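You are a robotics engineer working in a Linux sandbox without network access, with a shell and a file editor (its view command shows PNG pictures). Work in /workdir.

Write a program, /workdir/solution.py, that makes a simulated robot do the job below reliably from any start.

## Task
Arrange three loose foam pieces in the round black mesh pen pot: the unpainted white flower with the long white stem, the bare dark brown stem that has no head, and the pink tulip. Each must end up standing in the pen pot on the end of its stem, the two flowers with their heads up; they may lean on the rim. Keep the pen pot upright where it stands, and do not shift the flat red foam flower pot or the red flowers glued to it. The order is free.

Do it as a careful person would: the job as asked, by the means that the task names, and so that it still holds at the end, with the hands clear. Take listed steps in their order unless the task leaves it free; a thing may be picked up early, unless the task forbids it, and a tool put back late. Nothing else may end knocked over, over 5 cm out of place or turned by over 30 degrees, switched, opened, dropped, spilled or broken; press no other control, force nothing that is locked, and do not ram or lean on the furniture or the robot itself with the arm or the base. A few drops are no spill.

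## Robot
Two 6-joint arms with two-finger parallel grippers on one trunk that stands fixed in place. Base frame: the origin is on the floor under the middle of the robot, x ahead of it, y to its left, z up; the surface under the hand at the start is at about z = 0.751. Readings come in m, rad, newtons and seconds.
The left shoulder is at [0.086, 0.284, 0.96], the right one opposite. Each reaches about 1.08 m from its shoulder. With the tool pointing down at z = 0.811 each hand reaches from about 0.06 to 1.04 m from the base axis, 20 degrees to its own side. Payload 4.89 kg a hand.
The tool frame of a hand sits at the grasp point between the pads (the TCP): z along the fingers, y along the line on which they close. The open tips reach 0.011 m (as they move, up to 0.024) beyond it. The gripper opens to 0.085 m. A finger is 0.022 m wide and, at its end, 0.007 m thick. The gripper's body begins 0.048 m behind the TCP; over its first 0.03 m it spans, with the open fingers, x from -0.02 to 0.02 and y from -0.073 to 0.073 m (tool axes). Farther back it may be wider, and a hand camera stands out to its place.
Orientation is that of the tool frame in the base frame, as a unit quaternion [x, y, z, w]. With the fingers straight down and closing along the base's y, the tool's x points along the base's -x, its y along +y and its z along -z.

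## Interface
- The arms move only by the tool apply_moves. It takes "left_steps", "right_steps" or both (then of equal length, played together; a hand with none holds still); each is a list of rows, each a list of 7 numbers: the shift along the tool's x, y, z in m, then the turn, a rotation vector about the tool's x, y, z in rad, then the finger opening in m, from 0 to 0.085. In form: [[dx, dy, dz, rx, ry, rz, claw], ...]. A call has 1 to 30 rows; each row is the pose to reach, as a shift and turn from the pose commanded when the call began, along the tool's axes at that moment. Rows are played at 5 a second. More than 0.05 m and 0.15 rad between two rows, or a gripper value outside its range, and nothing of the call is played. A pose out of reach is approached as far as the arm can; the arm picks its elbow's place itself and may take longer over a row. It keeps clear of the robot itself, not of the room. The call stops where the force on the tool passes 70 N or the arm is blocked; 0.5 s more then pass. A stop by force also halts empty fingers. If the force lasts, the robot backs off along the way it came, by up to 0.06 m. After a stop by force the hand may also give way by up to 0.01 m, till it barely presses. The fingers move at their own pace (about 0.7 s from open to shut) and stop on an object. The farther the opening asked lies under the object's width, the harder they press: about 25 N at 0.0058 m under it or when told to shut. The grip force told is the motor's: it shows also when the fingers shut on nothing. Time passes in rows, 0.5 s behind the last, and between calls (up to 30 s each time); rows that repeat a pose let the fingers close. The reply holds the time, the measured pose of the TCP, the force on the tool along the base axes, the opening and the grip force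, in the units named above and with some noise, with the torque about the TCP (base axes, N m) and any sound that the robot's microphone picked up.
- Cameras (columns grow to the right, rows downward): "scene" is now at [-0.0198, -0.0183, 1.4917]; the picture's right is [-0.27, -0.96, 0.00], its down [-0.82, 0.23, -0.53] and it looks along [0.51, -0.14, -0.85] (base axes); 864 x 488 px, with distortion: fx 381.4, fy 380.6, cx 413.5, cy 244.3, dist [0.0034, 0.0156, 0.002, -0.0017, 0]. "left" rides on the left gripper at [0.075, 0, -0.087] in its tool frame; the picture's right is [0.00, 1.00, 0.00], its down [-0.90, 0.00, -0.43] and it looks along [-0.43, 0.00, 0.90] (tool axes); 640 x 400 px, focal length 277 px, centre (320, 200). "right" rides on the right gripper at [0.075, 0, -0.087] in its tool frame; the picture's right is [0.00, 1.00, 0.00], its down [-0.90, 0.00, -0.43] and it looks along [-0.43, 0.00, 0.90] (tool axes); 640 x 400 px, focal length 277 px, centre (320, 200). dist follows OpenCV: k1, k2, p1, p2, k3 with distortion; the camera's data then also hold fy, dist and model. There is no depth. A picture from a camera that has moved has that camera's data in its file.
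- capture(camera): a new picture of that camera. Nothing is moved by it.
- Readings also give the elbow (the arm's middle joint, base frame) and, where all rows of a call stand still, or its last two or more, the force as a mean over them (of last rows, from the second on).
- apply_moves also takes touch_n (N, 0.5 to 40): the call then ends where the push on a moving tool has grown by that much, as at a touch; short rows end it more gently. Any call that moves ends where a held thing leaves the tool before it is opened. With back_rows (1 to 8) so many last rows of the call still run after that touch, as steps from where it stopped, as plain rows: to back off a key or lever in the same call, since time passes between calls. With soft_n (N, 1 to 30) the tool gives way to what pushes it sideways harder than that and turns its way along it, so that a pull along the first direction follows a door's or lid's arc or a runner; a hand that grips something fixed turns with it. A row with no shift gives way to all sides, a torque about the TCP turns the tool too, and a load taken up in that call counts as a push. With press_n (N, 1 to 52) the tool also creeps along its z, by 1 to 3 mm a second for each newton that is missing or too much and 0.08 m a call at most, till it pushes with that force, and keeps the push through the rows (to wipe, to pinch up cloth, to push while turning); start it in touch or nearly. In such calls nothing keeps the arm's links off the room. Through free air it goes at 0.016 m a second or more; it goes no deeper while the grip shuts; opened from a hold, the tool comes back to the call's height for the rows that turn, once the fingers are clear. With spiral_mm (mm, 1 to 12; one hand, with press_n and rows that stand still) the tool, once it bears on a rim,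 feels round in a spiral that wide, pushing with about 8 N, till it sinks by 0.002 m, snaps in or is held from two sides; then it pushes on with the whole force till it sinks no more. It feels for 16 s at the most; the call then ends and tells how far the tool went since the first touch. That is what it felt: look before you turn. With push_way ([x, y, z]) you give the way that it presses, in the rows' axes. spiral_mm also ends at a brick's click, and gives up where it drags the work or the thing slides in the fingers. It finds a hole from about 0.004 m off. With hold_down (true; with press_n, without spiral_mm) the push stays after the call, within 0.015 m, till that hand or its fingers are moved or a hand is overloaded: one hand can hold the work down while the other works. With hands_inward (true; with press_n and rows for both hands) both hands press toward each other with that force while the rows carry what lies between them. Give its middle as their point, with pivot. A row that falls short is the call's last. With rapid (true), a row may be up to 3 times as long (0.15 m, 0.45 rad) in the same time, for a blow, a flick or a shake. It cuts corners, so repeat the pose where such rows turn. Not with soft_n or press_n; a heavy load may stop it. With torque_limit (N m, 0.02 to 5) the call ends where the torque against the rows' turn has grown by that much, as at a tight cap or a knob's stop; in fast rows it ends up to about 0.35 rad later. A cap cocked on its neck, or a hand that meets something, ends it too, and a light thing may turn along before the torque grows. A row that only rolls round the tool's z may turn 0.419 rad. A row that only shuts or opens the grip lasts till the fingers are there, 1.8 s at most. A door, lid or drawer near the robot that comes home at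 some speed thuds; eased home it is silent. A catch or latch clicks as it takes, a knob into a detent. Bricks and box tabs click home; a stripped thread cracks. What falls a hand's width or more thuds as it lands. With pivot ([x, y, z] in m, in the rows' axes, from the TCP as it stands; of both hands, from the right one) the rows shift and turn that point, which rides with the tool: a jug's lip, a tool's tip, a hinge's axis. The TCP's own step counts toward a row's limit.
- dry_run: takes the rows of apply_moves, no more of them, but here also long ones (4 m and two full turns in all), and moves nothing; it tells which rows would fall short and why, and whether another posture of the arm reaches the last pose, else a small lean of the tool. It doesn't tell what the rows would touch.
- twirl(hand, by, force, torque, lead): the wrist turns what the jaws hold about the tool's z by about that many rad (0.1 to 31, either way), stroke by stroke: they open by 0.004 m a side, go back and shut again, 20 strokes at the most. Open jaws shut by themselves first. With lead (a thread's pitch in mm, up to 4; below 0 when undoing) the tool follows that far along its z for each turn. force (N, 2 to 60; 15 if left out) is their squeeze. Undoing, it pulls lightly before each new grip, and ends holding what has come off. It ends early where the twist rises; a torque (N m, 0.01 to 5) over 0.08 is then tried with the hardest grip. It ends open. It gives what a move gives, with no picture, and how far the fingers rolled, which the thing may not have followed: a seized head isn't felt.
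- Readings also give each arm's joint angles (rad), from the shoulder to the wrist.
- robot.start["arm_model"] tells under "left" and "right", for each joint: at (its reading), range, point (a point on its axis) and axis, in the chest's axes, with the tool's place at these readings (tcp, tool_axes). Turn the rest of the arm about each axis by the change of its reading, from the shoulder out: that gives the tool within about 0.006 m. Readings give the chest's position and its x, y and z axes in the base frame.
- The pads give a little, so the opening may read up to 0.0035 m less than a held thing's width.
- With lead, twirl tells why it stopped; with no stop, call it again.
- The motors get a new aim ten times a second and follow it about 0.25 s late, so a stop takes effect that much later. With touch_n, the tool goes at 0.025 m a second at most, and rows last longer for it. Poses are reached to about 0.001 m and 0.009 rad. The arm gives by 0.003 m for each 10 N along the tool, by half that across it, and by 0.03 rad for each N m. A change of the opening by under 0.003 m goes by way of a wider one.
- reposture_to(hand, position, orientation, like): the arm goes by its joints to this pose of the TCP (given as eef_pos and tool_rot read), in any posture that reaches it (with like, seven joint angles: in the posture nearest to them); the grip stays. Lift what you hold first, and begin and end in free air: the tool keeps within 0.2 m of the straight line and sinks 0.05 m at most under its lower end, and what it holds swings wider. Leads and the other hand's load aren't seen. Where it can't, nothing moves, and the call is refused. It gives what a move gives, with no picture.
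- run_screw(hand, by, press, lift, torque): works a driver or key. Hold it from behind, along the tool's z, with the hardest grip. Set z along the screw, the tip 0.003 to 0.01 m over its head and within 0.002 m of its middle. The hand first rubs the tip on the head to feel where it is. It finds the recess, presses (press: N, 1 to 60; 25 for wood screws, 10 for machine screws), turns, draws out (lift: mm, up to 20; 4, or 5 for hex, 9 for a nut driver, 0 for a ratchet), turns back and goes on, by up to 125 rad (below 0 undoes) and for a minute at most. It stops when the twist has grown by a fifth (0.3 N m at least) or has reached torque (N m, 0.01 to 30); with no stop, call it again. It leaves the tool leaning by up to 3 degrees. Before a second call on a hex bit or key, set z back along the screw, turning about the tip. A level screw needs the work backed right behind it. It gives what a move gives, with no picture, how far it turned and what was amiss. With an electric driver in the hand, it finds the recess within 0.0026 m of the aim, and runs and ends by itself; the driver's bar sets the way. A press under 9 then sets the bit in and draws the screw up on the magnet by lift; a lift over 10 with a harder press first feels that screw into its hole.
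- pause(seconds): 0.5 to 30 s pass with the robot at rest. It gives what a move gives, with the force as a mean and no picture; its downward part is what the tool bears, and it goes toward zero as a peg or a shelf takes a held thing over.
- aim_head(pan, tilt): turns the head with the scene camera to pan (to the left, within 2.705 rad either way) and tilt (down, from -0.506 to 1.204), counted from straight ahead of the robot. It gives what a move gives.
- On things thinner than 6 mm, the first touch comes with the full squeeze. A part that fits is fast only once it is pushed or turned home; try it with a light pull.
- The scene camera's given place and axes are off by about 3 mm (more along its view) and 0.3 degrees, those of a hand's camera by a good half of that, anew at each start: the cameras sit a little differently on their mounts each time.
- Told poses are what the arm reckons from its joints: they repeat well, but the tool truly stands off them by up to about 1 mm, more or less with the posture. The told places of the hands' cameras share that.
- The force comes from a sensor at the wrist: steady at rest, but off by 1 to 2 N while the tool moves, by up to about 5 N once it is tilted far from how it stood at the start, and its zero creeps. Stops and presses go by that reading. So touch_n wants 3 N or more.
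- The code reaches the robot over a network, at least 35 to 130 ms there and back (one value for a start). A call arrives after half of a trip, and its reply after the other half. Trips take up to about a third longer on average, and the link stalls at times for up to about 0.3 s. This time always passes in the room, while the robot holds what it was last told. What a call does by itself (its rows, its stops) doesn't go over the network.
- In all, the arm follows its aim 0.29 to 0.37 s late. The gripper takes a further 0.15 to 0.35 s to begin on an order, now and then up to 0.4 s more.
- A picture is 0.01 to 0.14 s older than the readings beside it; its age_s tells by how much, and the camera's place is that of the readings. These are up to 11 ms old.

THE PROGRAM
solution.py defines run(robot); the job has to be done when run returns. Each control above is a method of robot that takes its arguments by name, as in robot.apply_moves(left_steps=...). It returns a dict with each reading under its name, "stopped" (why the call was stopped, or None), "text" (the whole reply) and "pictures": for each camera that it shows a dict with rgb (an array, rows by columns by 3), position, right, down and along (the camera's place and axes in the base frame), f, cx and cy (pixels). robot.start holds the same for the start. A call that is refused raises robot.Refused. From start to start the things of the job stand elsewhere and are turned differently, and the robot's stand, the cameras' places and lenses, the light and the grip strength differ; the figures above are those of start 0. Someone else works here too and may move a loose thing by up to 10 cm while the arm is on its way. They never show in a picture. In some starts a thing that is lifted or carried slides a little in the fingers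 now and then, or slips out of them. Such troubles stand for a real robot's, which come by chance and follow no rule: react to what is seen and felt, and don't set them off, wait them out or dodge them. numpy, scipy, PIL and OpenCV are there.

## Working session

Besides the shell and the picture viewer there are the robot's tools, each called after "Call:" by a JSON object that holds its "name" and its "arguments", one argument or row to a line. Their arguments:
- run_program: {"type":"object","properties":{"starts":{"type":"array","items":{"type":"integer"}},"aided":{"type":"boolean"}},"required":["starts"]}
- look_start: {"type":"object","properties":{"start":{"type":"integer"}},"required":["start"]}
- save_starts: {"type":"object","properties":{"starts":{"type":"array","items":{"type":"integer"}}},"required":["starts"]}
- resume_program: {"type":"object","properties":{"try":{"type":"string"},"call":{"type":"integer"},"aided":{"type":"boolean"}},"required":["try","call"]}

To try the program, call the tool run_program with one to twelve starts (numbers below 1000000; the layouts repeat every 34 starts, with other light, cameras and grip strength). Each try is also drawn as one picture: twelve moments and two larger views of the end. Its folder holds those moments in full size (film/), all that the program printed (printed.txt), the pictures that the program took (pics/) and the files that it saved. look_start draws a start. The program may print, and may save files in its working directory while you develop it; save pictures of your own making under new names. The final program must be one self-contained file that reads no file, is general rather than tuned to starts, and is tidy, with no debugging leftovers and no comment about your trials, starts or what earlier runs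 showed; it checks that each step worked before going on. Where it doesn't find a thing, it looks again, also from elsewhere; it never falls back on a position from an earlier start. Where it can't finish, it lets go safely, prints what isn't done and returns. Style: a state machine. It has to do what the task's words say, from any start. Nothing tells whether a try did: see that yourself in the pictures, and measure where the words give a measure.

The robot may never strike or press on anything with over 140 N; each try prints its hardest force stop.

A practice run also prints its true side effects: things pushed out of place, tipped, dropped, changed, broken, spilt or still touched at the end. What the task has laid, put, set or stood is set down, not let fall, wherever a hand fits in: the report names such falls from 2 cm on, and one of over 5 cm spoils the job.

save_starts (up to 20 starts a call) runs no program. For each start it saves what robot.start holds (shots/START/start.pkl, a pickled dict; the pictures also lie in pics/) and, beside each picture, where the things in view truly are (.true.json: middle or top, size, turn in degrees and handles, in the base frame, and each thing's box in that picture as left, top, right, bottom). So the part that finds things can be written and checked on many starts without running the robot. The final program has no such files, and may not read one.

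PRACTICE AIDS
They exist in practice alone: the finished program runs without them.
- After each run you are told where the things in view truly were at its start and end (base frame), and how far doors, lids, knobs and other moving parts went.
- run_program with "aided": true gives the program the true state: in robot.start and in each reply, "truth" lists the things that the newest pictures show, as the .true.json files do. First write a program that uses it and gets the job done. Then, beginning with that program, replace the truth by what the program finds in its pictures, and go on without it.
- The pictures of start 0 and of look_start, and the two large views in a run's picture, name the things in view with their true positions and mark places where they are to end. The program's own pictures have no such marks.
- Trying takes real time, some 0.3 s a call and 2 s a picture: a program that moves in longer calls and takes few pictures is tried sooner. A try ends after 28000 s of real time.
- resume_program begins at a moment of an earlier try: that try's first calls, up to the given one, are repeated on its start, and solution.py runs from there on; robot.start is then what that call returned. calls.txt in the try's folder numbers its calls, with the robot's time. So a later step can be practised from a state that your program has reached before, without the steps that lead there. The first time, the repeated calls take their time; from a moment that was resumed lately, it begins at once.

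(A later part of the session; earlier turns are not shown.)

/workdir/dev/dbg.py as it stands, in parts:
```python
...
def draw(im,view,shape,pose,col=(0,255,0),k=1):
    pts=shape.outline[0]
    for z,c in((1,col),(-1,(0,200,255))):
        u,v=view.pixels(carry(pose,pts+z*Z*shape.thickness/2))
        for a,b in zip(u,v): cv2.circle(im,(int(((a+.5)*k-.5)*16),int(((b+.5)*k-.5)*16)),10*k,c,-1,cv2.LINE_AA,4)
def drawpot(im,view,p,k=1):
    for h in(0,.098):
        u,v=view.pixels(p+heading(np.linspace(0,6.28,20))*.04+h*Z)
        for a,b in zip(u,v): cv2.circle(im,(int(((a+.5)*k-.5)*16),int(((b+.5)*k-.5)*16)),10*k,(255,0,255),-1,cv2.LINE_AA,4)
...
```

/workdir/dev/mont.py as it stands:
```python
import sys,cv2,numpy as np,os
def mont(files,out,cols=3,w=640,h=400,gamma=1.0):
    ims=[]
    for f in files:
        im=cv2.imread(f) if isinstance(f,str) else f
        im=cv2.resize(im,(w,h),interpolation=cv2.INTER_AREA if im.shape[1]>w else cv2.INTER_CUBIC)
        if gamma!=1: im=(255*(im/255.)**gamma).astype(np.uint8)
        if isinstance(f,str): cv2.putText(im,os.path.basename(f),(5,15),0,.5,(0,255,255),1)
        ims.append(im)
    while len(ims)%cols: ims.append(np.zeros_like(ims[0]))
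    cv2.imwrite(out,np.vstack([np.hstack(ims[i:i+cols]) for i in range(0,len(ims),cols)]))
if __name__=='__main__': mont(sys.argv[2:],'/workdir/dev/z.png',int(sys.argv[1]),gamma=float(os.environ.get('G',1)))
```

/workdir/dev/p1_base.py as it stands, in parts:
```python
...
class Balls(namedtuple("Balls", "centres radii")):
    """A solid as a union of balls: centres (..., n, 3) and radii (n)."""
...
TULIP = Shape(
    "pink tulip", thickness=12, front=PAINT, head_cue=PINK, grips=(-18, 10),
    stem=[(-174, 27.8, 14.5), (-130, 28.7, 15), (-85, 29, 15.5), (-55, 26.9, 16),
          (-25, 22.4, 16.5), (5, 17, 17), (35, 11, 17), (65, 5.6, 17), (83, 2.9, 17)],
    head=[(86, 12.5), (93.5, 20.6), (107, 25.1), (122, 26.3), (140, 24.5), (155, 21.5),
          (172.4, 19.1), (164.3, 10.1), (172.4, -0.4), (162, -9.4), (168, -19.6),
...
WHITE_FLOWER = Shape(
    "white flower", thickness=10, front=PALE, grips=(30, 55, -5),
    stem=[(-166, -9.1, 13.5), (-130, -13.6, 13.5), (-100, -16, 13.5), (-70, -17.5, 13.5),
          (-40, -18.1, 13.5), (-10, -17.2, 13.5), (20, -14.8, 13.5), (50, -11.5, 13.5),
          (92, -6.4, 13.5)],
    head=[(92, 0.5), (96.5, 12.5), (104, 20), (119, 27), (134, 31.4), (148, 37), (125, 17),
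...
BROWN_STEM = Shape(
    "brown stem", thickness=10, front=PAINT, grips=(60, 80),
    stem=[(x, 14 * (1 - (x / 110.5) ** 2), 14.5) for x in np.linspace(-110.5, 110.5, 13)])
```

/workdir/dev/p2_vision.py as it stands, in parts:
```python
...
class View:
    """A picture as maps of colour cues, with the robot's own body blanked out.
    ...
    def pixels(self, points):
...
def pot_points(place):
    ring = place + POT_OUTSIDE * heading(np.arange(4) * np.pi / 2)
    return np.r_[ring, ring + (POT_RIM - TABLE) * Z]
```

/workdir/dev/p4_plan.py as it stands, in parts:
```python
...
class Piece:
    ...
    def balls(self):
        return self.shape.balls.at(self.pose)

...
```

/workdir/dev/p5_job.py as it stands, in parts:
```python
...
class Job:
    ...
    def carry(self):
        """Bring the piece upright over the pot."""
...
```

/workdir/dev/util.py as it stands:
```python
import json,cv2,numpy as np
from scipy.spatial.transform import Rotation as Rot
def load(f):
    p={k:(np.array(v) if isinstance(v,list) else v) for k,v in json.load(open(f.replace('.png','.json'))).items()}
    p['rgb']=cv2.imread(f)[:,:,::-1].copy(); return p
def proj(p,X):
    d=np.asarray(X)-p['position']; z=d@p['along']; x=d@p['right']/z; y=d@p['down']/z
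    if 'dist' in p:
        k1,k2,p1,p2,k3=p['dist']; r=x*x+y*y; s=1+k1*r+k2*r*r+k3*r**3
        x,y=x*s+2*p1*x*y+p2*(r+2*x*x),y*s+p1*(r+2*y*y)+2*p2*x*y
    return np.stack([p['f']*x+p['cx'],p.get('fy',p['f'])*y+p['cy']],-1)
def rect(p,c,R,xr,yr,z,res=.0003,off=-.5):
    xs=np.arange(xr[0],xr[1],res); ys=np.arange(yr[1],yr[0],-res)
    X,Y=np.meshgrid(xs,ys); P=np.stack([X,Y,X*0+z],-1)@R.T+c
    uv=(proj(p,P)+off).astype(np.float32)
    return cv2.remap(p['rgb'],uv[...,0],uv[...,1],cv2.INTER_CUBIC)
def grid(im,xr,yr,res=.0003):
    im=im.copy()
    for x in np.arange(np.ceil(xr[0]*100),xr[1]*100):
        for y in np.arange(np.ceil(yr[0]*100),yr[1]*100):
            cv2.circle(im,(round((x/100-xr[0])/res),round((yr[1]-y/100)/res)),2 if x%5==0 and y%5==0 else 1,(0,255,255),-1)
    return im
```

Call:
{"name": "run_program", "arguments": {
  "starts": [1,4],
  "aided": true
}}

```text
start 1: the program ran to its end; ended at 748 s after 222 calls; force stops 0; side effects: none; picture: runs/007_start1/film.png
truly, at the start (base frame, m): unpainted foam flower middle [0.398, -0.238, 0.755], turned -136.0 degrees; pen pot top [0.414, 0.008, 0.754], turned 103.0 degrees; foam stem middle [0.37, 0.2, 0.755], turned -16.0 degrees; foam tulip middle [0.698, 0.004, 0.799], turned 89.0 degrees; foam offcut middle [0.679, 0.351, 0.819], turned 96.0 degrees; foam offcut middle [0.722, 0.228, 0.823], turned 94.0 degrees; foam offcut middle [0.678, 0.233, 0.789], turned 2.0 degrees; foam offcut middle [0.704, 0.328, 0.81], turned 144.0 degrees; foam offcut middle [0.731, 0.222, 0.806], turned 67.0 degrees; pen pot middle [0.414, 0.008, 0.799], turned 103.0 degrees; foam offcut middle [0.778, 0.357, 0.828], turned 121.0 degrees; foam offcut middle [0.692, 0.417, 0.786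], turned 65.0 degrees; foam flower middle [0.811, -0.124, 0.791], turned 90.0 degrees; foam offcut middle [0.78, 0.338, 0.806], turned 101.0 degrees; foam flower middle [0.809, -0.046, 0.791], turned 90.0 degrees; foam bar middle [0.731, 0.428, 0.795], turned 29.0 degrees
truly, at the end (base frame, m): unpainted foam flower middle [0.343, -0.013, 0.893], turned 28.0 degrees; pen pot top [0.414, 0.008, 0.754], turned 103.0 degrees; foam stem middle [0.383, 0.028, 0.849], turned 165.0 degrees; foam tulip middle [0.495, -0.019, 0.891], turned -16.0 degrees; scrap tub middle [0.39, -0.66, 0.785], turned 90.0 degrees; pencil middle [0.5, -0.74, 0.754], turned 96.0 degrees; foam sheet offcut middle [0.674, 0.581, 0.766], turned 102.0 degrees; pot of green poster paint middle [0.35, 0.9, 0.771], turned 90.0 degrees; foam sheet offcut middle [0.738, 0.642, 0.758], turned 50.0 degrees; wooden box lid middle [0.7, -0.426, 0.819], turned to -0.0 degrees (shut 0.0, open 100.0); foam offcut middle [0.692, 0.417, 0.786], turned 65.0 degrees; tumbler middle [0.36, 1.01, 0.796], turned 90.0 degrees; long gas lighter middle [0.691, 0.997, 0.76], turned 90.0 degrees; wooden box middle [0.7, -0.426, 0.781], turned 85.0 degrees; foam bar middle [0.731, 0.428, 0.795], turned 29.0 degrees; lighter trigger middle [0.698, 0.951, 0.76], slid to -0.0 (shut 0.0, open 0.009)
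truly, parts that move: wooden box lid turns from 0 (shut) to 100 (open) degrees: -0 at the start, -0 to -0 on the way, -0 at the end; lighter trigger slides from 0 (shut) to 9 (open) mm: -0 at the start, -0 to -0 on the way, -0 at the end
n [-0.86 -0.    0.52] ERR [258.  -93.7 -97.9] [[0.58, 0.96, 0.46], [0.51, -0.17, 0.13]]  9.9s
== approach t=643.9 cpu=259
APPROACH (white flower): it lies where neither hand can take it
== recover t=643.9 cpu=259
== survey t=643.9 cpu=259
      #210 r 15 [0.4792, -0.6933, 1.0534] o 0.0851 0.1 F [0.0, 0.2, -0.5] q [-0.848, 0.002, 0.0, 1.799, 1.799, 1.573, 0.0]  
    find_lying [211] white flower 0.28 at [ 0.598 -0.1    0.802] ax [-0.   -1.    0.03] n [-0.22  0.03  0.98] ERR [255.  -86.7 -90.7] [[0.55, -0.45, 0.3]]  3.7s
    find_lying [211] white flower 0.29 at [ 0.741 -0.207  0.755] ax [-0.92 -0.38 -0.  ] n [-0. -0.  1.] ERR [ 398.1 -194.  -138. ] [[0.32, 0.78, 0.25]]  18.9s
    find_pot_near [211] [0.415 0.01  0.75 ] [0.276] ERR [1.3 2.1]
== inspect t=657.6 cpu=282
      #212 r 13 [0.7537, -0.3466, 0.9422] o 0.0851 0.1 F [-0.5, 0.6, 1.7] q [-0.291, 0.597, 0.0, 1.363, 1.684, 0.977, 0.021]  
      #214 r 12 [0.7398, -0.1588, 0.9066] o 0.0851 0.0 F [-0.1, -0.3, -1.1] q [0.302, 0.693, 0.0, 1.274, 1.941, 1.939, 0.998]  
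    find_lying [213, 215] white flower 0.29 at [ 0.658 -0.1    0.788] ax [ 0.19 -0.98  0.02] n [-0.22 -0.02  0.97] ERR [ 315.2  -87.4 -105.3] [[0.32, nan, 0.12], [nan, nan, 0.3]]  12.1s
INSPECT (white flower): a closer look does not show it there
== recover t=686.4 cpu=294
== survey t=686.4 cpu=294
      #216 r 17 [0.4787, -0.6945, 1.0528] o 0.0851 0.0 F [0.4, 0.1, 0.1] q [-0.852, 0.003, 0.0, 1.801, 1.801, 1.569, -0.005]  
    find_lying [217] white flower 0.27 at [ 0.634 -0.13   0.755] ax [-0.01 -1.    0.  ] n [0. 0. 1.] ERR [ 291.1 -116.7 -138. ] [[0.55, 0.36, 0.24]]  21.9s
    find_pot_near [217] [0.415 0.01  0.75 ] [0.275] ERR [1.3 1.9]
== inspect t=702.7 cpu=316
      #218 r 15 [0.723, -0.2435, 0.9017] o 0.0851 0.0 F [-0.3, 0.3, 2.2] q [-0.122, 0.794, 0.0, 1.108, 1.295, 1.042, 0.841]  
      #220 r 16 [0.5809, -0.1655, 0.9411] o 0.0851 0.2 F [0.0, 0.7, -0.3] q [0.152, 0.176, 0.0, 2.059, 2.559, 1.41, 0.047]  
    find_lying [219, 221] white flower 0.48 at [ 0.586 -0.116  0.771] ax [ 0.01 -1.    0.  ] n [ 0.8   0.01 -0.6 ] ERR [ 242.8 -102.7 -121.7] [[0.64, nan, 0.55], [0.5, 0.82, 0.05]]  11.2s
== approach t=732.7 cpu=328
APPROACH (white flower): it lies where neither hand can take it
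== recover t=732.7 cpu=328
== survey t=732.7 cpu=328
== finish t=732.7 cpu=328
      #222 r 15 [0.4789, -0.6935, 1.053] o 0.0851 0.1 F [0.0, 0.8, 0.4] q [-0.85, 0.002, 0.0, 1.801, 1.801, 1.569, 0.003]  
Not done. Not seen standing in the pen pot: white flower.

start 4: the program ran to its end; ended at 394 s after 185 calls; force stops 0; side effects: none; picture: runs/007_start4/film.png
truly, at the start (base frame, m): unpainted foam flower middle [0.414, -0.244, 0.755], turned 6.0 degrees; pen pot top [0.457, 0.089, 0.754], turned -15.0 degrees; foam stem middle [0.472, 0.295, 0.755], turned 43.0 degrees; foam tulip middle [0.748, -0.046, 0.799], turned 89.0 degrees; foam offcut middle [0.729, 0.301, 0.819], turned 96.0 degrees; foam offcut middle [0.772, 0.178, 0.823], turned 94.0 degrees; foam offcut middle [0.754, 0.278, 0.81], turned 144.0 degrees; foam flower middle [0.861, -0.174, 0.791], turned 90.0 degrees; foam offcut middle [0.828, 0.307, 0.828], turned 121.0 degrees; foam offcut middle [0.728, 0.183, 0.789], turned 2.0 degrees; foam offcut middle [0.781, 0.172, 0.806], turned 67.0 degrees; foam flower middle [0.859, -0.096, 0.791], turned 90.0 degrees; foam offcut middle [0.83, 0.288, 0.806], turned 101.0 degrees; foam offcut middle [0.742, 0.367, 0.786], turned 65.0 degrees; foam flower middle [0.904, -0.213, 0.791], turned 90.0 degrees; foam scrap middle [0.79, 0.357, 0.793], turned 102.0 degrees
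truly, at the end (base frame, m): unpainted foam flower middle [0.384, 0.076, 0.889], turned 10.0 degrees; pen pot top [0.457, 0.089, 0.754], turned -15.0 degrees; foam stem middle [0.489, 0.111, 0.854], turned -177.0 degrees; foam tulip middle [0.542, 0.092, 0.891], turned 2.0 degrees; scrap tub middle [0.44, -0.71, 0.785], turned 90.0 degrees; unpainted foam flower head middle [0.57, 0.761, 0.759], turned 104.0 degrees; pencil middle [0.55, -0.79, 0.754], turned 96.0 degrees; unpainted foam flower head middle [0.569, 0.86, 0.759], turned 74.0 degrees; tumbler middle [0.41, 0.96, 0.796], turned 90.0 degrees; foam sheet offcut middle [0.724, 0.531, 0.766], turned 102.0 degrees; wooden box lid middle [0.75, -0.476, 0.819], turned to -0.0 degrees (shut 0.0, open 100.0); long gas lighter middle [0.741, 0.947, 0.76], turned 90.0 degrees; lighter child lock middle [0.708, 0.921, 0.76], slid to -0.0 (shut 0.0, open 0.006); foam sheet offcut middle [0.788, 0.592, 0.758], turned 50.0 degrees
truly, parts that move: wooden box lid turns from 0 (shut) to 100 (open) degrees: -0 at the start, -0 to -0 on the way, -0 at the end; lighter child lock slides from 0 (shut) to 6 (open) mm: -0 at the start, -0 to -0 on the way, -0 at the end
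 [ 0.6 -0.4 -7.2] gain -0.01 at [0.465 0.116 0.985] ax [-0.12 -0.03 -0.99] n [-0.18  0.98 -0.01] ERR [ 3.8  1.7 -8.9] [[0.65, nan, 0.78], [0.76, 0.6, nan]]  0.3s
      #172 l 24 [0.462, 0.1376, 0.9437] o 0.0152 13.0 F [5.0, -0.1, -2.0] q [-0.176, 0.112, 0.0, 2.306, 1.951, 0.48, -1.834]  
    find_pot_near [173] [0.456 0.089 0.75 ] [0.476] ERR [-0.9  0.2]
    fit_held [173, 174] brown stem foot moved [2.1 1.1 0.2] gain 0.06 at [0.467 0.117 0.882] ax [-0.12 -0.01 -0.99] n [-0.14  0.99  0.  ] ERR [ 5.8  2.6 -0.8] [[0.66, 0.8, 0.71], [0.66, 0.61, nan]]  0.2s
      #175 l 9 [0.489, 0.1418, 0.9241] o 0.0152 12.4 F [5.1, -0.3, -2.0] q [-0.175, 0.26, 0.0, 2.169, 1.761, 0.482, -1.81]  
== release t=364.4 cpu=60
      #176 l 3 [0.489, 0.1418, 0.924] o 0.0204 0.0 F [5.5, -0.4, -2.1] q [-0.176, 0.264, 0.0, 2.168, 1.749, 0.476, -1.824]  
      #177 l 3 [0.4891, 0.1418, 0.924] o 0.0363 0.0 F [5.5, -0.4, -2.1] q [-0.176, 0.264, 0.0, 2.168, 1.749, 0.476, -1.824]  
      #178 l 9 [0.498, 0.2069, 0.9592] o 0.0363 0.1 F [4.6, -0.4, -1.5] q [-0.312, 0.206, 0.0, 2.075, 1.429, 0.571, -2.019]  
== verify t=370.3 cpu=60
      #179 l 23 [0.4805, 0.6931, 1.0546] o 0.0363 0.0 F [-0.1, 0.0, 0.1] q [-0.845, 0.003, 0.0, 1.796, 1.799, 1.574, 0.003]  
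      #180 l 3 [0.4805, 0.6929, 1.0547] o 0.0851 0.1 F [-0.8, 0.2, -0.1] q [-0.843, 0.003, 0.0, 1.796, 1.799, 1.576, 0.003]  
      #181 r 5 [0.397, 0.055, 1.0697] o 0.0847 0.0 F [-0.2, 0.9, 1.4] q [0.799, 0.047, 0.0, 1.888, 2.36, 1.754, 1.564]  
      #183 r 9 [0.4701, 0.1362, 1.0454] o 0.0847 0.0 F [-1.3, 0.5, 0.8] q [0.845, 0.646, 0.0, 0.937, 1.337, 1.869, 2.264]  
    find_pot_near [182, 184] [0.457 0.09  0.75 ] [0.419 0.42 ] ERR [0.1 1.2]
    find_standing [182, 184] pink tulip 0.49 at [0.542 0.094 0.893] ax [0.5  0.06 0.87] n [ 0.02 -1.    0.06] ERR [0.4 1.6 1.5] [[0.42, nan, 0.58], [0.52, 0.48, 0.18]] foot [-25.  -6.   6.] 2.5s
    find_standing [182, 184] white flower 0.52 at [0.383 0.075 0.886] ax [-0.51 -0.14  0.85] n [ 0.22 -0.97 -0.03] ERR [-1.1 -1.5 -3. ] [[0.78, 0.3, 0.36], [0.61, 0.72, 0.44]] foot [18.  9. -0.] 2.4s
    find_standing [182, 184] brown stem 0.59 at [0.493 0.111 0.847] ax [-0.51  0.01 -0.86] n [-0.07  1.    0.05] ERR [ 3.7 -0.5 -6.6] [[0.64, -0.14, nan], [0.64, 0.55, 0.58]] foot [-21.  21.   2.] 1.4s
== survey t=382.4 cpu=66
== finish t=382.4 cpu=66
      #185 r 22 [0.4772, -0.6934, 1.0551] o 0.0847 0.0 F [-0.4, 1.2, -1.1] q [-0.85, 0.0, 0.0, 1.796, 1.791, 1.574, -0.002]  
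All three pieces stand in the pen pot.
```

View /workdir/runs/007_start4/film.png

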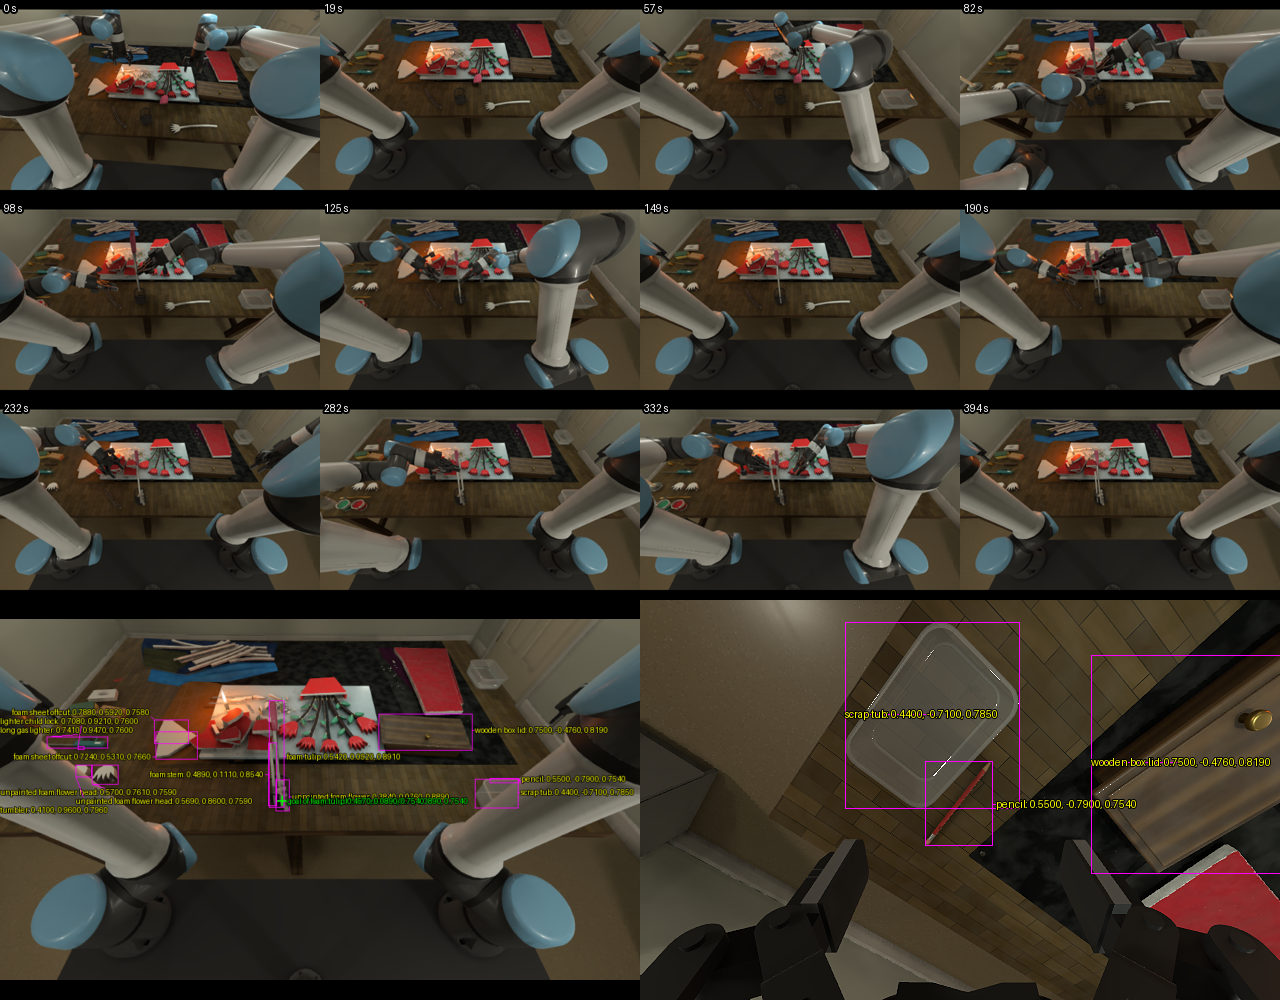

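```bash
cd /workdir; ls runs/007_start4; grep -v "^      #" runs/007_start4/printed.txt | sed -E 's/ at \[[^]]*\] ax \[[^]]*\]//; s/ +/ /g' | grep -vE "^== (recover|check|release|grip|carry)" | cut -c1-190 | head -120
```

```text
calls.txt
film
film.png
log.pkl
pics
printed.txt
solution.py
== prepare t=0 cpu=0
{'scene': array([0., 0., 0.]), 'left': array([ 0.001, -0.001, 0.002]), 'right': array([-0.001, -0. , -0. ])}
== find_pot t=0 cpu=0
 find_pot_near [6, 8] [0.456 0.088 0.75 ] [0.549 0.576] ERR [-1.5 -1.2]
== survey t=15.0 cpu=1
 find_lying [10] pink tulip 0.62 n [0.05 0.32 0.95] ERR [ 9.9 0.7 -4.5] [[0.55, 0.44, 0.82]] 6.0s
 find_lying [10] white flower 0.78 n [ 0. -0. 1.] ERR [ 3.2 -1.7 -0. ] [[0.96, 0.97, 0.63]] 5.3s
 find_lying [10] brown stem 0.60 n [-0. -0. 1.] ERR [ 6.1 -0.8 -0. ] [[0.56, 0.64, 0.71]] 4.1s
 find_pot_near [10] [0.461 0.091 0.75 ] [0.384] ERR [4.3 2.4]
== inspect t=19.0 cpu=17
 find_lying [12, 14] pink tulip 0.56 n [0.03 0.37 0.93] ERR [0.2 0.1 0.7] [[0.73, 0.06, 0.85], [0.43, 0.54, 0.87]] 3.9s
== approach t=41.3 cpu=21
 n [0.05 0.41 0.91] ERR [ 0.4 0.1 -0.8] [0.51 0.54 nan]
 n [0.06 0.46 0.89] ERR [-0.7 -1.1 -1.3] [0.58 0.7 nan]
 plan right tilt 0.60 A0 st -0.018 score 25.8 way 20 lean at [0.532 0.118 0.899]
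== aim t=75.8 cpu=26
 find_pot_near [26, 28] [0.456 0.087 0.75 ] [0.521 0.522] ERR [-1.5 -1.7]
 fit_held [26, 28, 29] pink tulip foot moved [ 0.9 -3. -1.4] gain 0.11 n [ 0.12 -0.99 0.02] ERR [-1.5 2.8 -1.3] [[0.74, 0.97, nan], [-0.0, 0.89, nan], [0.65, nan, nan]] 0.2s
 fit_held [26, 28, 29] pink tulip foot moved [ 0.9 -3.1 -1.4] gain 0.11 n [ 0.13 -0.99 0.02] ERR [-1.6 3.1 -1.2] [[0.75, 0.97, nan], [-0.0, 0.87, nan], [0.65, nan, nan]] 0.9s
 plan right tilt 0.60 A0 st -0.018 score 26.1 way 10 lean at [0.537 0.1 0.899]
AIM (pink tulip): it does not show clearly in the fingers
== aim t=88.4 cpu=27
 find_pot_near [33, 35] [0.455 0.087 0.75 ] [0.521 0.53 ] ERR [-1.5 -2.3]
 fit_held [33, 35, 36] pink tulip foot moved [-0.6 0.6 -2. ] gain 0.07 n [ 0.08 -1. 0.01] ERR [-1.7 3.4 -2.4] [[0.48, 0.66, nan], [0.49, 0.75, nan], [0.64, nan, nan]] 0.2s
 plan right tilt 0.60 A0 st -0.018 score 26.1 way 7 lean at [0.538 0.095 0.899]
== lower t=96.5 cpu=28
 find_pot_near [38] [0.455 0.086 0.75 ] [0.537] ERR [-2.4 -2.7]
 fit_held [38, 39] pink tulip foot moved [-1. 2.5 8.3] gain 0.08 n [ 0.07 -1. -0.02] ERR [-1.8 3.3 6.1] [[0.49, 0.94, nan], [0.68, nan, nan]] 0.3s
LOWER (pink tulip): it has slid in the fingers
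== aim t=104.0 cpu=28
 find_pot_near [43, 45] [0.455 0.087 0.75 ] [0.518 0.509] ERR [-1.7 -1.5]
 fit_held [43, 45, 46] pink tulip foot moved [-0.2 -4.1 0.8] gain 0.07 n [ 0.02 -1. 0.03] ERR [-2.3 2.6 -1.4] [[0.5, 0.97, nan], [0.7, 0.94, nan], [0.64, nan, nan]] 0.2s
 plan right tilt 0.58 A0 st -0.018 score 26.0 way 9 lean at [0.537 0.095 0.899]
== lower t=111.5 cpu=29
 find_pot_near [48] [0.454 0.087 0.75 ] [0.544] ERR [-2.7 -2.4]
 fit_held [48, 49] pink tulip foot moved [0.5 0.7 2.5] gain 0.03 n [ 0.04 -1. -0.01] ERR [-2. 1.6 1.9] [[0.68, 0.98, nan], [0.74, nan, nan]] 0.3s
 find_pot_near [51] [0.454 0.086 0.75 ] [0.494] ERR [-2.8 -2.7]
 fit_held [51, 52] pink tulip foot moved [-2. -1. -2.8] gain 0.05 n [ 0.11 -0.99 0.01] ERR [-2. 5. -3.8] [[0.86, 0.93, nan], [0.58, nan, nan]] 0.3s
== verify t=129.3 cpu=30
 find_pot_near [61, 63] [0.455 0.088 0.75 ] [0.401 0.497] ERR [-2.4 -1.4]
 find_standing [61, 63] pink tulip 0.44 n [-0.01 -1. 0.08] ERR [-1.6 -0.2 3.4] [[0.83, 0.93, 0.11], [0.71, 0.96, 0.27]] foot [-27. -5. 10.] 3.8s
== survey t=141.4 cpu=34
 find_lying [65] white flower 0.77 n [-0. -0. 1.] ERR [ 3. -1.7 0. ] [[0.95, 0.97, 0.62]] 0.9s
 find_lying [65] brown stem 0.63 n [-0. -0. 1.] ERR [ 6.4 -0.3 -0. ] [[0.58, 0.68, 0.7]] 0.7s
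 find_pot_near [65] [0.461 0.091 0.75 ] [0.359] ERR [4.3 1.7]
== inspect t=148.7 cpu=36
 find_lying [67, 69] white flower 0.79 n [ 0. -0. 1.] ERR [-0.5 0.4 -0. ] [[0.93, 0.95, 0.69], [0.89, 0.94, 0.56]] 1.5s
== approach t=157.0 cpu=37
 n [ 0. -0. 1.] ERR [-0.4 -0.6 -0. ] [0.96 0.82 0.76]
 n [ 0. -0. 1.] ERR [-0.4 -0.5 -0. ] [0.96 nan nan]
 plan right tilt 0.45 A0 st 0.03 score 22.4 way 163 lean at [0.39 0.081 0.907]
== aim t=182.4 cpu=40
 find_pot_near [80, 82] [0.456 0.088 0.75 ] [0.504 0.43 ] ERR [-1.5 -1.4]
 fit_held [80, 82, 83] white flower foot moved [ 8.2 0.6 -1.5] gain 0.34 n [-0. -1. -0.02] ERR [ 0.7 -1.7 -1.9] [[0.48, 0.63, nan], [0.58, 0.83, nan], [0.26, nan, nan]] 0.3s
 fit_held [80, 82, 83] white flower foot moved [ 8.3 0.9 -11.7] gain 0.33 n [-0.03 -1. -0.02] ERR [ 1. -0.3 -12. ] [[0.51, 0.86, nan], [0.55, 0.45, nan], [0.28, nan, nan]] 1.3s
 plan right tilt 0.46 A0 st 0.03 score 24.6 way 173 lean at [0.393 0.113 0.902]
== lower t=190.3 cpu=42
 find_pot_near [85] [0.455 0.087 0.75 ] [0.459] ERR [-2. -1.9]
 fit_held [85, 86] white flower foot moved [ 1.2 1. 15.7] gain 0.21 n [-0.08 -1. -0. ] ERR [ 0.3 -1. 3.3] [[0.55, 0.94, nan], [0.54, nan, nan]] 0.5s
LOWER (white flower): it has slid in the fingers
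== aim t=199.6 cpu=42
 find_pot_near [90, 92] [0.455 0.088 0.75 ] [0.48 0.405] ERR [-2.3 -1.3]
 fit_held [90, 92, 93] white flower foot moved [ 0.7 -0.7 10.8] gain 0.18 n [ 0.09 -1. 0.03] ERR [ 0.5 1. -1.2] [[0.37, 0.28, nan], [0.75, 0.98, nan], [0.2, nan, nan]] 0.3s
 fit_held [90, 92, 93] white flower foot moved [ 0.8 0.9 15.6] gain 0.21 n [ 0.05 -1. 0. ] ERR [-0.1 -1.4 3.5] [[0.39, 0.37, nan], [0.72, 0.99, nan], [0.26, nan, nan]] 1.3s
 plan right tilt 0.47 A0 st 0.03 score 24.5 way 182 lean at [0.389 0.104 0.903]
== lower t=206.3 cpu=45
 find_pot_near [95] [0.454 0.087 0.75 ] [0.425] ERR [-3.2 -1.9]
 fit_held [95, 96] white flower foot moved [0.5 0.8 0.9] gain 0.07 n [ 0.11 -0.99 0. ] ERR [-0.5 -0.6 3.7] [[0.79, 0.99, nan], [0.41, nan, nan]] 0.5s
 find_pot_near [98] [0.454 0.088 0.75 ] [0.423] ERR [-2.5 -1.4]
 fit_held [98, 99] white flower foot moved [ 0.6 -0.1 -0.7] gain 0.06 n [ 0.11 -0.99 0.02] ERR [0. 0.4 2.1] [[0.76, 0.82, nan], [0.45, nan, nan]] 0.5s
== verify t=226.3 cpu=46
 find_pot_near [108, 110] [0.455 0.088 0.75 ] [0.354 0.417] ERR [-1.9 -1.1]
 find_standing [108, 110] pink tulip 0.71 n [-0.07 -0.99 0.15] ERR [-0.5 -1.7 2.3] [[0.77, -0.02, 0.13], [0.71, 0.24, 0.71]] foot [-27. -10. 10.] 1.1s
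 find_standing [108, 110] white flower 0.59 n [ 0.21 -0.97 -0.09] ERR [-0.2 0.3 -1. ] [[0.92, 0.97, 0.46], [0.74, 0.75, 0.47]] foot [24. 20. 7.] 2.1s
== survey t=240.4 cpu=50
 find_lying [112] brown stem 0.61 n [0. 0. 1.] ERR [ 6.4 0.1 -0. ] [[0.59, 0.63, 0.71]] 0.9s
 find_pot_near [112] [0.46 0.091 0.75 ] [0.297] ERR [3.1 2.2]
== inspect t=248.2 cpu=51
 find_lying [114, 116] brown stem 0.64 n [-0. -0. 1.] ERR [ 3.2 -4.6 0. ] [[0.77, 0.76, 0.73], [0.56, 0.7, 0.68]] 2.7s
== approach t=258.6 cpu=53
 n [-0. -0. 1.] ERR [ 3.2 -4.7 0. ] [0.63 0.74 0.68]
 n [-0. -0. 1.] ERR [ 3. -4.3 0. ] [0.65 0.69 nan]
 plan left tilt 0.45 A0 st -0.06 score 16.0 way -1 lean at [0.481 0.068 0.864]
== aim t=281.9 cpu=55
 find_pot_near [127, 129] [0.457 0.09 0.75 ] [0.444 0.42 ] ERR [0.1 0.8]
 fit_held [127, 129, 130] brown stem foot moved [-3.9 1. 0.6] gain 0.12 n [-0.24 0.97 0.01] ERR [ 3.9 1.9 -0.4] [[0.65, nan, 0.53], [0.57, nan, 0.9], [0.75, 0.37, nan]] 0.2s
 plan left tilt 0.46 A0 st -0.06 score 16.1 way 7 lean at [0.482 0.117 0.864]
== lower t=289.5 cpu=55
 find_pot_near [132] [0.458 0.09 0.75 ] [0.447] ERR [0.6 0.9]
 fit_held [132, 133] brown stem foot moved [-0.7 0.4 -1.1] gain 0.04 n [-0.03 1. 0. ] ERR [ 4.9 0.5 -1.1] [[0.85, nan, 0.95], [0.78, 0.72, nan]] 0.2s
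 find_pot_near [135] [0.458 0.09 0.75 ] [0.423] ERR [1. 0.8]
 fit_held [135, 136] brown stem foot moved [ 0. -1.1 -19.1] gain 0.23 n [-0.12 0.99 -0.01] ERR [ 3.3 1.2 -19.2] [[0.54, nan, 0.75], [0.71, nan, nan]] 0.3s
LOWER (brown stem): it has slid in the fingers
== aim t=306.1 cpu=56
 find_pot_near [141, 143] [0.456 0.088 0.75 ] [0.454 0.481] ERR [-1.3 -1.3]
 fit_held [141, 143, 144] brown stem foot moved [-1.9 -2.5 -0.7] gain 0.10 n [-0.14 0.99 -0.01] ERR [ 4.5 0. -1.5] [[0.9, nan, 0.77], [0.68, nan, 0.91], [0.79, 0.69, nan]] 0.2s
 plan left tilt 0.45 A0 st -0.06 score 16.1 way 3 lean at [0.483 0.069 0.864]
== lower t=313.9 cpu=57
 find_pot_near [146] [0.455 0.087 0.75 ] [0.481] ERR [-1.8 -1.7]
 fit_held [146, 147] brown stem foot moved [ 1.6 -0.1 -5.8] gain 0.08 n [-0.35 0.94 -0. ] ERR [ 4. 0.7 -6.7] [[0.51, nan, 0.87], [0.81, 0.64, nan]] 0.2s
LOWER (brown stem): it has slid in the fingers
== aim t=322.2 cpu=57
 find_pot_near [151, 153] [0.458 0.09 0.75 ] [0.437 0.414] ERR [0.8 0.8]
 fit_held [151, 153, 154] brown stem foot moved [ 1.3 3. -1. ] gain 0.09 n [-0.59 0.81 0.01] ERR [ 3.6 4.7 -2.6] [[0.77, nan, 0.71], [0.61, nan, 0.95], [0.6, 0.65, nan]] 0.2s
 plan left tilt 0.48 A0 st -0.06 score 16.8 way 8 lean at [0.481 0.117 0.864]
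== lower t=329.7 cpu=58
 find_pot_near [156] [0.458 0.09 0.75 ] [0.443] ERR [1.5 1. ]
 fit_held [156, 157] brown stem foot moved [-1.9 1.5 0.3] gain 0.06 n [-0.05 1. 0.01] ERR [ 5.3 1.6 -2. ] [[0.86, nan, 0.95], [0.79, 0.69, nan]] 0.2s
 find_pot_near [159] [0.459 0.09 0.75 ] [0.422] ERR [1.6 1.4]
 fit_held [159, 160] brown stem foot moved [ 0.1 2.2 -17.8] gain 0.18 n [-0.09 1. 0.01] ERR [ 3.4 2. -19.6] [[0.55, nan, 0.38], [0.71, nan, nan]] 0.3s
LOWER (brown stem): it has slid in the fingers
== aim t=347.1 cpu=59
 find_pot_near [165, 167] [0.456 0.09 0.75 ] [0.467 0.512] ERR [-0.5 0.6]
 fit_held [165, 167, 168] brown stem foot moved [-1.9 0.5 0.7] gain 0.12 n [-0.13 0.99 0.01] ERR [ 4.2 1.8 -1.6] [[0.94, nan, 0.92], [0.6, nan, 0.88], [0.74, 0.61, nan]] 0.2s
 plan left tilt 0.47 A0 st -0.06 score 16.0 way 8 lean at [0.48 0.118 0.864]
== lower t=354.0 cpu=59
 find_pot_near [170] [0.456 0.089 0.75 ] [0.505] ERR [-0.8 0.1]
 fit_held [170, 171] brown stem foot moved [ 0.6 -0.4 -7.2] gain -0.01 n [-0.18 0.98 -0.01] ERR [ 3.8 1.7 -8.9] [[0.65, nan, 0.78], [0.76, 0.6, nan]] 0.3s
 find_pot_near [173] [0.456 0.089 0.75 ] [0.476] ERR [-0.9 0.2]
 fit_held [173, 174] brown stem foot moved [2.1 1.1 0.2] gain 0.06 n [-0.14 0.99 0. ] ERR [ 5.8 2.6 -0.8] [[0.66, 0.8, 0.71], [0.66, 0.61, nan]] 0.2s
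```

```bash
cd /workdir/dev; cat >> dbg.py <<'E'
SH={s.name:s for s in(TULIP,WHITE_FLOWER,BROWN_STEM)}
TN={"pink tulip": "foam tulip", "white flower": "unpainted foam flower", "brown stem": "foam stem"}
class Log:
    def __init__(s,d):
        L=pickle.load(open(f'/workdir/runs/{d}/log.pkl','rb'));s.pics={e[1]:e for e in L if e[0]=='view'};s.ev=[e for e in L if e[0]!='view']
    def pic(s,i):
        p=dict(s.pics[i][2]);p['rgb']=cv2.imdecode(p['rgb'],1);return p
    def view(s,i):
        e=s.pics[i];v=View(s.pic(i),e[3],Balls(*e[4]));v.id=i;return v
    def true(s,i,name):
        t=s.pics[i][5].get(TN.get(name,name));return None if not t else np.array(t.get('centre',t.get('top')))
    def overlay(s,i,items,crop=True,size=(480,400)):
        v=s.view(i);k=2;im=(255*(s.pic(i)['rgb'][...,::-1]/255)**.8).astype(np.uint8)
        im[np.isnan(v.cues[0])]//=np.array([1,2,2],np.uint8)
        im=cv2.resize(im,None,fx=k,fy=k,interpolation=cv2.INTER_CUBIC);P=[]
        for sh,pose in items:
            if pose is None: continue
            if sh is None: drawpot(im,v,pose,k);P.append(pot_points(pose))
            else: draw(im,v,sh,pose,k=k);P.append(carry(pose,sh.balls.centres))
        if crop and P:
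            u,w=v.pixels(np.concatenate(P));H,W=im.shape[:2];u=np.clip(u*k,0,W);w=np.clip(w*k,0,H)
            h=min(max(np.ptp(w),np.ptp(u)*size[1]/size[0])+80,H);ww=h*size[0]/size[1]
            x0=int(np.clip((u.min()+u.max()-ww)/2,0,W-ww));y0=int(np.clip((w.min()+w.max()-h)/2,0,H-h));im=im[y0:y0+int(h),x0:x0+int(ww)]
        im=cv2.resize(im,size,interpolation=cv2.INTER_AREA);cv2.putText(im,str(i),(5,15),0,.5,(0,255,255),1);return im
E
cat > ov.py <<'E'
from dbg import *
ims=[]
for a in sys.argv[2:]:
    if 'start' in a: L=Log(a);continue
    i=int(a);items={}
    for e in L.ev:
        if i in e[1]: items[e[2]]=e[5]
    ims.append(L.overlay(i,[(SH.get(k),v) for k,v in items.items()]))
mont(ims,'z.png',int(sys.argv[1]),480,400)
E
python3 ov.py 4 007_start4 26 28 80 82 83 135 136 63 ; cd ..; grep -v "^      #" runs/007_start1/printed.txt | sed -E 's/ at \[[^]]*\] ax \[[^]]*\] n \[[^]]*\]//; s/ +/ /g' | grep -E "^[A-Z]|standing|held" | cut -c1-170 | head -42
```

```text
 fit_held [26, 28, 29] brown stem foot moved [ 0.1 -1.5 -0.8] gain 0.05 ERR [-4.4 2.9 0.2] [[0.84, 0.89, nan], [-0.05, 0.78, nan], [0.68, nan, nan]] 0.1s
 fit_held [26, 28, 29] brown stem foot moved [ 0.1 -1.5 -0.7] gain 0.05 ERR [-4.4 2.8 0.3] [[0.84, 0.9, nan], [-0.05, 0.78, nan], [0.68, nan, nan]] 0.5s
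AIM (brown stem): it does not show clearly in the fingers
 fit_held [33, 35, 36] brown stem foot moved [-0.5 -0.9 -2.5] gain 0.13 ERR [-4.3 2.3 -0.5] [[0.88, 0.93, nan], [-0.01, 0.94, nan], [0.7, nan, nan]] 0.1s
 fit_held [33, 35, 36] brown stem foot moved [-0.5 -0.9 -2.5] gain 0.13 ERR [-4.3 2.3 -0.5] [[0.88, 0.93, nan], [-0.02, 0.94, nan], [0.71, nan, nan]] 0.5s
AIM (brown stem): it does not show clearly in the fingers
 fit_held [40, 42, 43] brown stem foot moved [-0.5 -3.2 1.3] gain 0.05 ERR [-4.2 2.5 2.8] [[0.66, 0.9, nan], [-0.02, 0.94, nan], [0.69, nan, nan]] 0.1s
 fit_held [40, 42, 43] brown stem foot moved [ 0.8 0.9 -4.3] gain 0.07 ERR [-3.3 3.3 -2.6] [[0.71, 0.9, nan], [-0.05, 0.96, nan], [0.7, nan, nan]] 0.5s
AIM (brown stem): it does not show clearly in the fingers
 fit_held [47, 49, 50] brown stem foot moved [ 0.6 -1.3 -4.4] gain 0.05 ERR [-4.4 0.6 -2.8] [[0.74, 0.7, nan], [0.79, 0.47, nan], [0.69, nan, nan]] 0.2s
 fit_held [52, 53] brown stem foot moved [-4. -0.4 -1.4] gain 0.13 ERR [-5.8 0.9 -5. ] [[0.82, 0.56, nan], [0.69, nan, nan]] 0.3s
 fit_held [55, 56] brown stem foot moved [-4.1 -0.4 -3.9] gain 0.14 ERR [-6.6 0.4 -6.6] [[0.75, 0.19, 0.71], [0.7, nan, nan]] 0.3s
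LOWER (brown stem): it has slid in the fingers
 fit_held [61, 63, 64] brown stem foot moved [0.5 0.5 1. ] gain 0.04 ERR [-4.3 2.3 -2.2] [[0.81, 0.91, nan], [0.91, 0.97, nan], [0.7, nan, nan]] 0.2s
 fit_held [66, 67] brown stem foot moved [-0.4 0.2 -2.1] gain 0.01 ERR [-3.6 1.8 -3.9] [[0.91, 0.98, nan], [0.69, nan, nan]] 0.2s
 fit_held [69, 70] brown stem foot moved [-3.2 1.6 -2.5] gain 0.11 ERR [-5.2 3.2 -4.7] [[0.93, 0.93, 0.5], [0.68, nan, nan]] 0.2s
 find_standing [79, 81] brown stem 0.81 ERR [-2.1 2.4 -2.5] [[0.75, 0.2, -0.08], [0.93, 0.84, 0.87]] foot [30. -3. 9.] 0.7s
 fit_held [101, 103, 104] pink tulip foot moved [-0.5 -1.2 -0.4] gain 0.06 ERR [-1.9 4.9 -0.1] [[0.73, 0.81, nan], [0.26, 0.93, nan], [0.75, nan, nan]] 0.3s
 fit_held [101, 103, 104] pink tulip foot moved [-0.6 -1.2 -0.4] gain 0.06 ERR [-1.9 4.8 -0.1] [[0.73, 0.82, nan], [0.26, 0.93, nan], [0.75, nan, nan]] 1.2s
 fit_held [106, 107] pink tulip foot moved [-1.7 0.5 -3.2] gain 0.08 ERR [-3.8 4.2 -3.1] [[0.28, 0.67, nan], [0.69, nan, nan]] 0.4s
 fit_held [109, 110] pink tulip foot moved [-1.7 -1.3 0.9] gain 0.11 ERR [-3.4 2.9 1.2] [[0.47, 0.18, 0.42], [0.6, nan, nan]] 0.4s
 find_standing [119, 121] pink tulip 0.66 ERR [1.7 1.2 4.5] [[0.51, 0.68, 0.8], [0.64, 0.0, 0.85]] foot [-23. 2. 9.] 0.9s
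 find_standing [119, 121] brown stem 0.78 ERR [-0.5 1.4 -4.4] [[0.75, 0.36, 0.83], [0.69, -0.29, 0.87]] foot [28. 1. 4.] 0.6s
 fit_held [140, 142, 143] white flower foot moved [ 9.5 -0.1 -0. ] gain 0.43 ERR [ 0.4 2.5 -0.4] [[0.83, 0.92, nan], [0.44, 0.85, nan], [0.57, nan, nan]] 0.3s
 fit_held [145, 146] white flower foot moved [ 0.1 1.4 -4.6] gain 0.12 ERR [-1. 3.2 -4.4] [[0.44, 0.83, nan], [0.77, nan, nan]] 0.4s
 fit_held [148, 149] white flower foot moved [ 0.6 -0.8 1.2] gain 0.06 ERR [-1.1 5.6 0.6] [[0.52, 0.78, nan], [0.6, nan, nan]] 0.4s
 find_standing [158, 160] pink tulip 0.72 ERR [ 7.3 7.9 -3.5] [[0.7, 0.01, 0.75], [0.7, 0.84, 0.59]] foot [-18. 21. 1.] 0.8s
 find_standing [158, 160] white flower 0.32 ERR [ 1.7 1.9 -1.8] [[0.88, 0.94, 0.37], [0.26, -0.05, 0.39]] foot [ 24. -14. 5.] 4.7s
 find_standing [158, 160] brown stem 0.82 ERR [-2.9 5.7 -6.4] [[0.72, 0.61, 0.94], [0.87, 0.06, -0.12]] foot [28. 8. 4.] 0.4s
INSPECT (white flower): a closer look does not show it there
INSPECT (white flower): a closer look does not show it there
APPROACH (white flower): it lies where neither hand can take it
INSPECT (white flower): a closer look does not show it there
APPROACH (white flower): it lies where neither hand can take it
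INSPECT (white flower): a closer look does not show it there
INSPECT (white flower): a closer look does not show it there
APPROACH (white flower): it lies where neither hand can take it
INSPECT (white flower): a closer look does not show it there
APPROACH (white flower): it lies where neither hand can take it
Not done. Not seen standing in the pen pot: white flower.
```

View /workdir/dev/z.png

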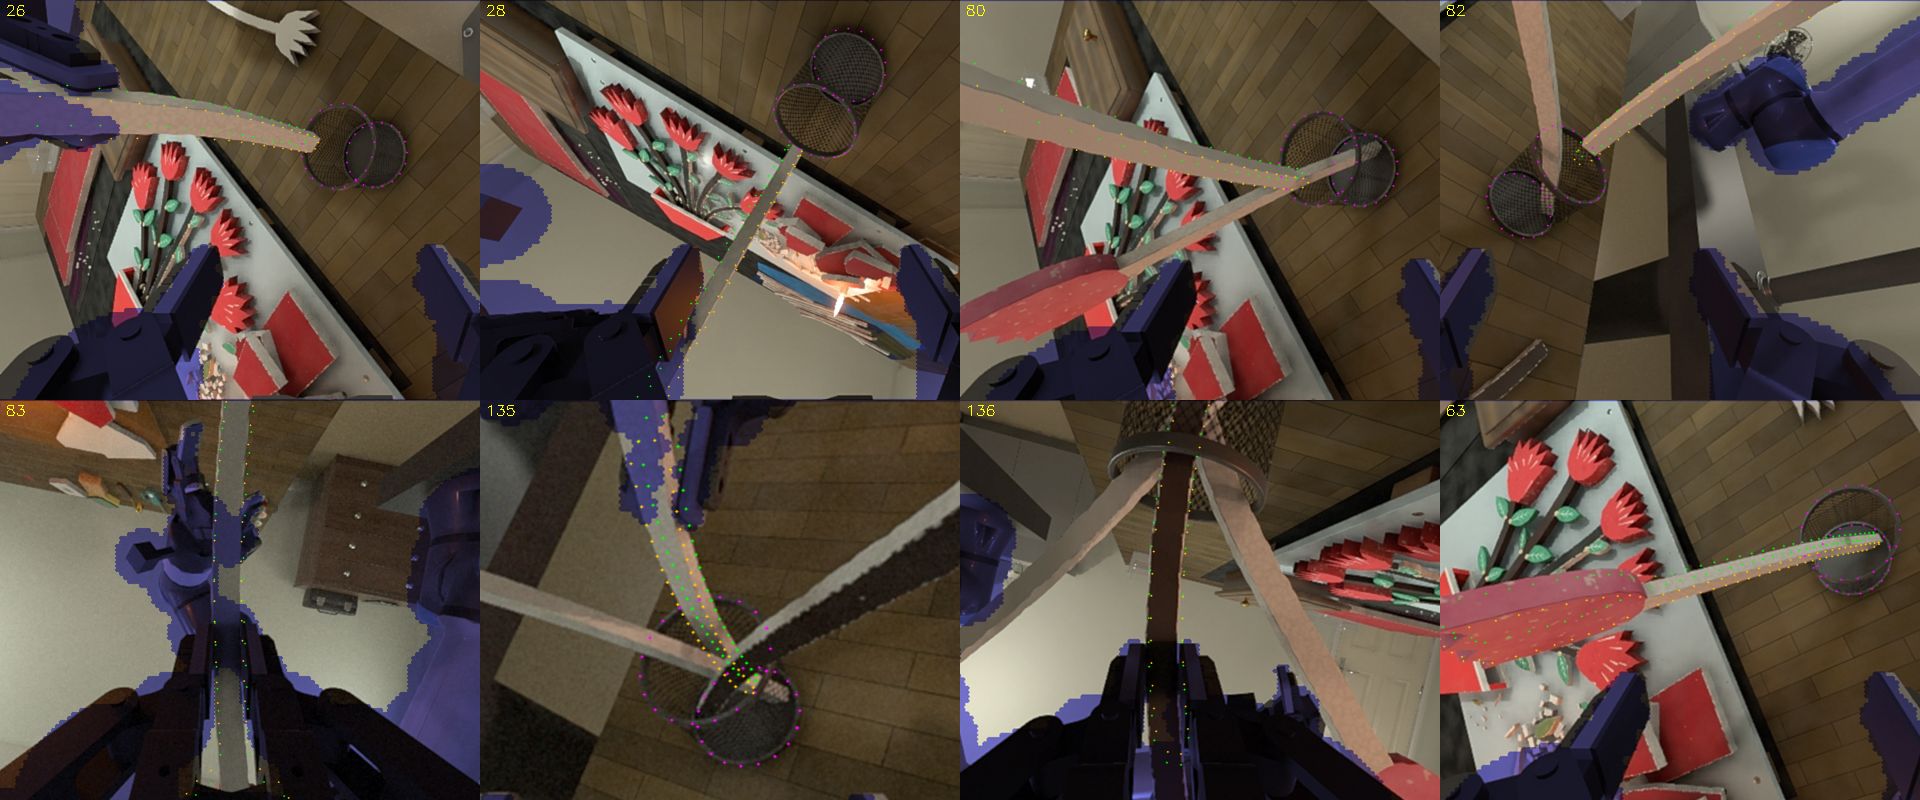

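```bash
cd /workdir/dev; cat > t10.py <<'E'
from dbg import *
ims=[]
for d in ['007_start4','007_start1']:
  L=Log(d);done=set()
  for e in L.ev:
    if e[0]=='check_unmoved' and e[2] not in done:
        done.add(e[2]);sh=SH[e[2]];i=e[1][0];v=L.view(i);res=.00022
        xs=np.arange(-.185,.185,res);ys=np.arange(.043,-.043,-res)
        g=np.stack(np.meshgrid(xs,ys,sh.thickness/2),-1)[:,:,0]
        im=cv2.remap(L.pic(i)['rgb'],*v.pixels(g@e[5][:3,:3].T+e[5][:3,3]),cv2.INTER_CUBIC)[...,::-1]
        im=(255*(im/255)**.7).astype(np.uint8).copy()
        for p in sh.outline[0]: cv2.circle(im,(round((p[0]+.185)/res),round((.043-p[1])/res)),2,(0,255,0),-1)
        ims.append((e[2],im))
ims.sort(key=lambda a:a[0]);cv2.imwrite('z.png',np.vstack([b[60:-110] if 'brown' in a else b for a,b in ims])[:, :])
E
python3 t10.py
```

```text
(no output)
```

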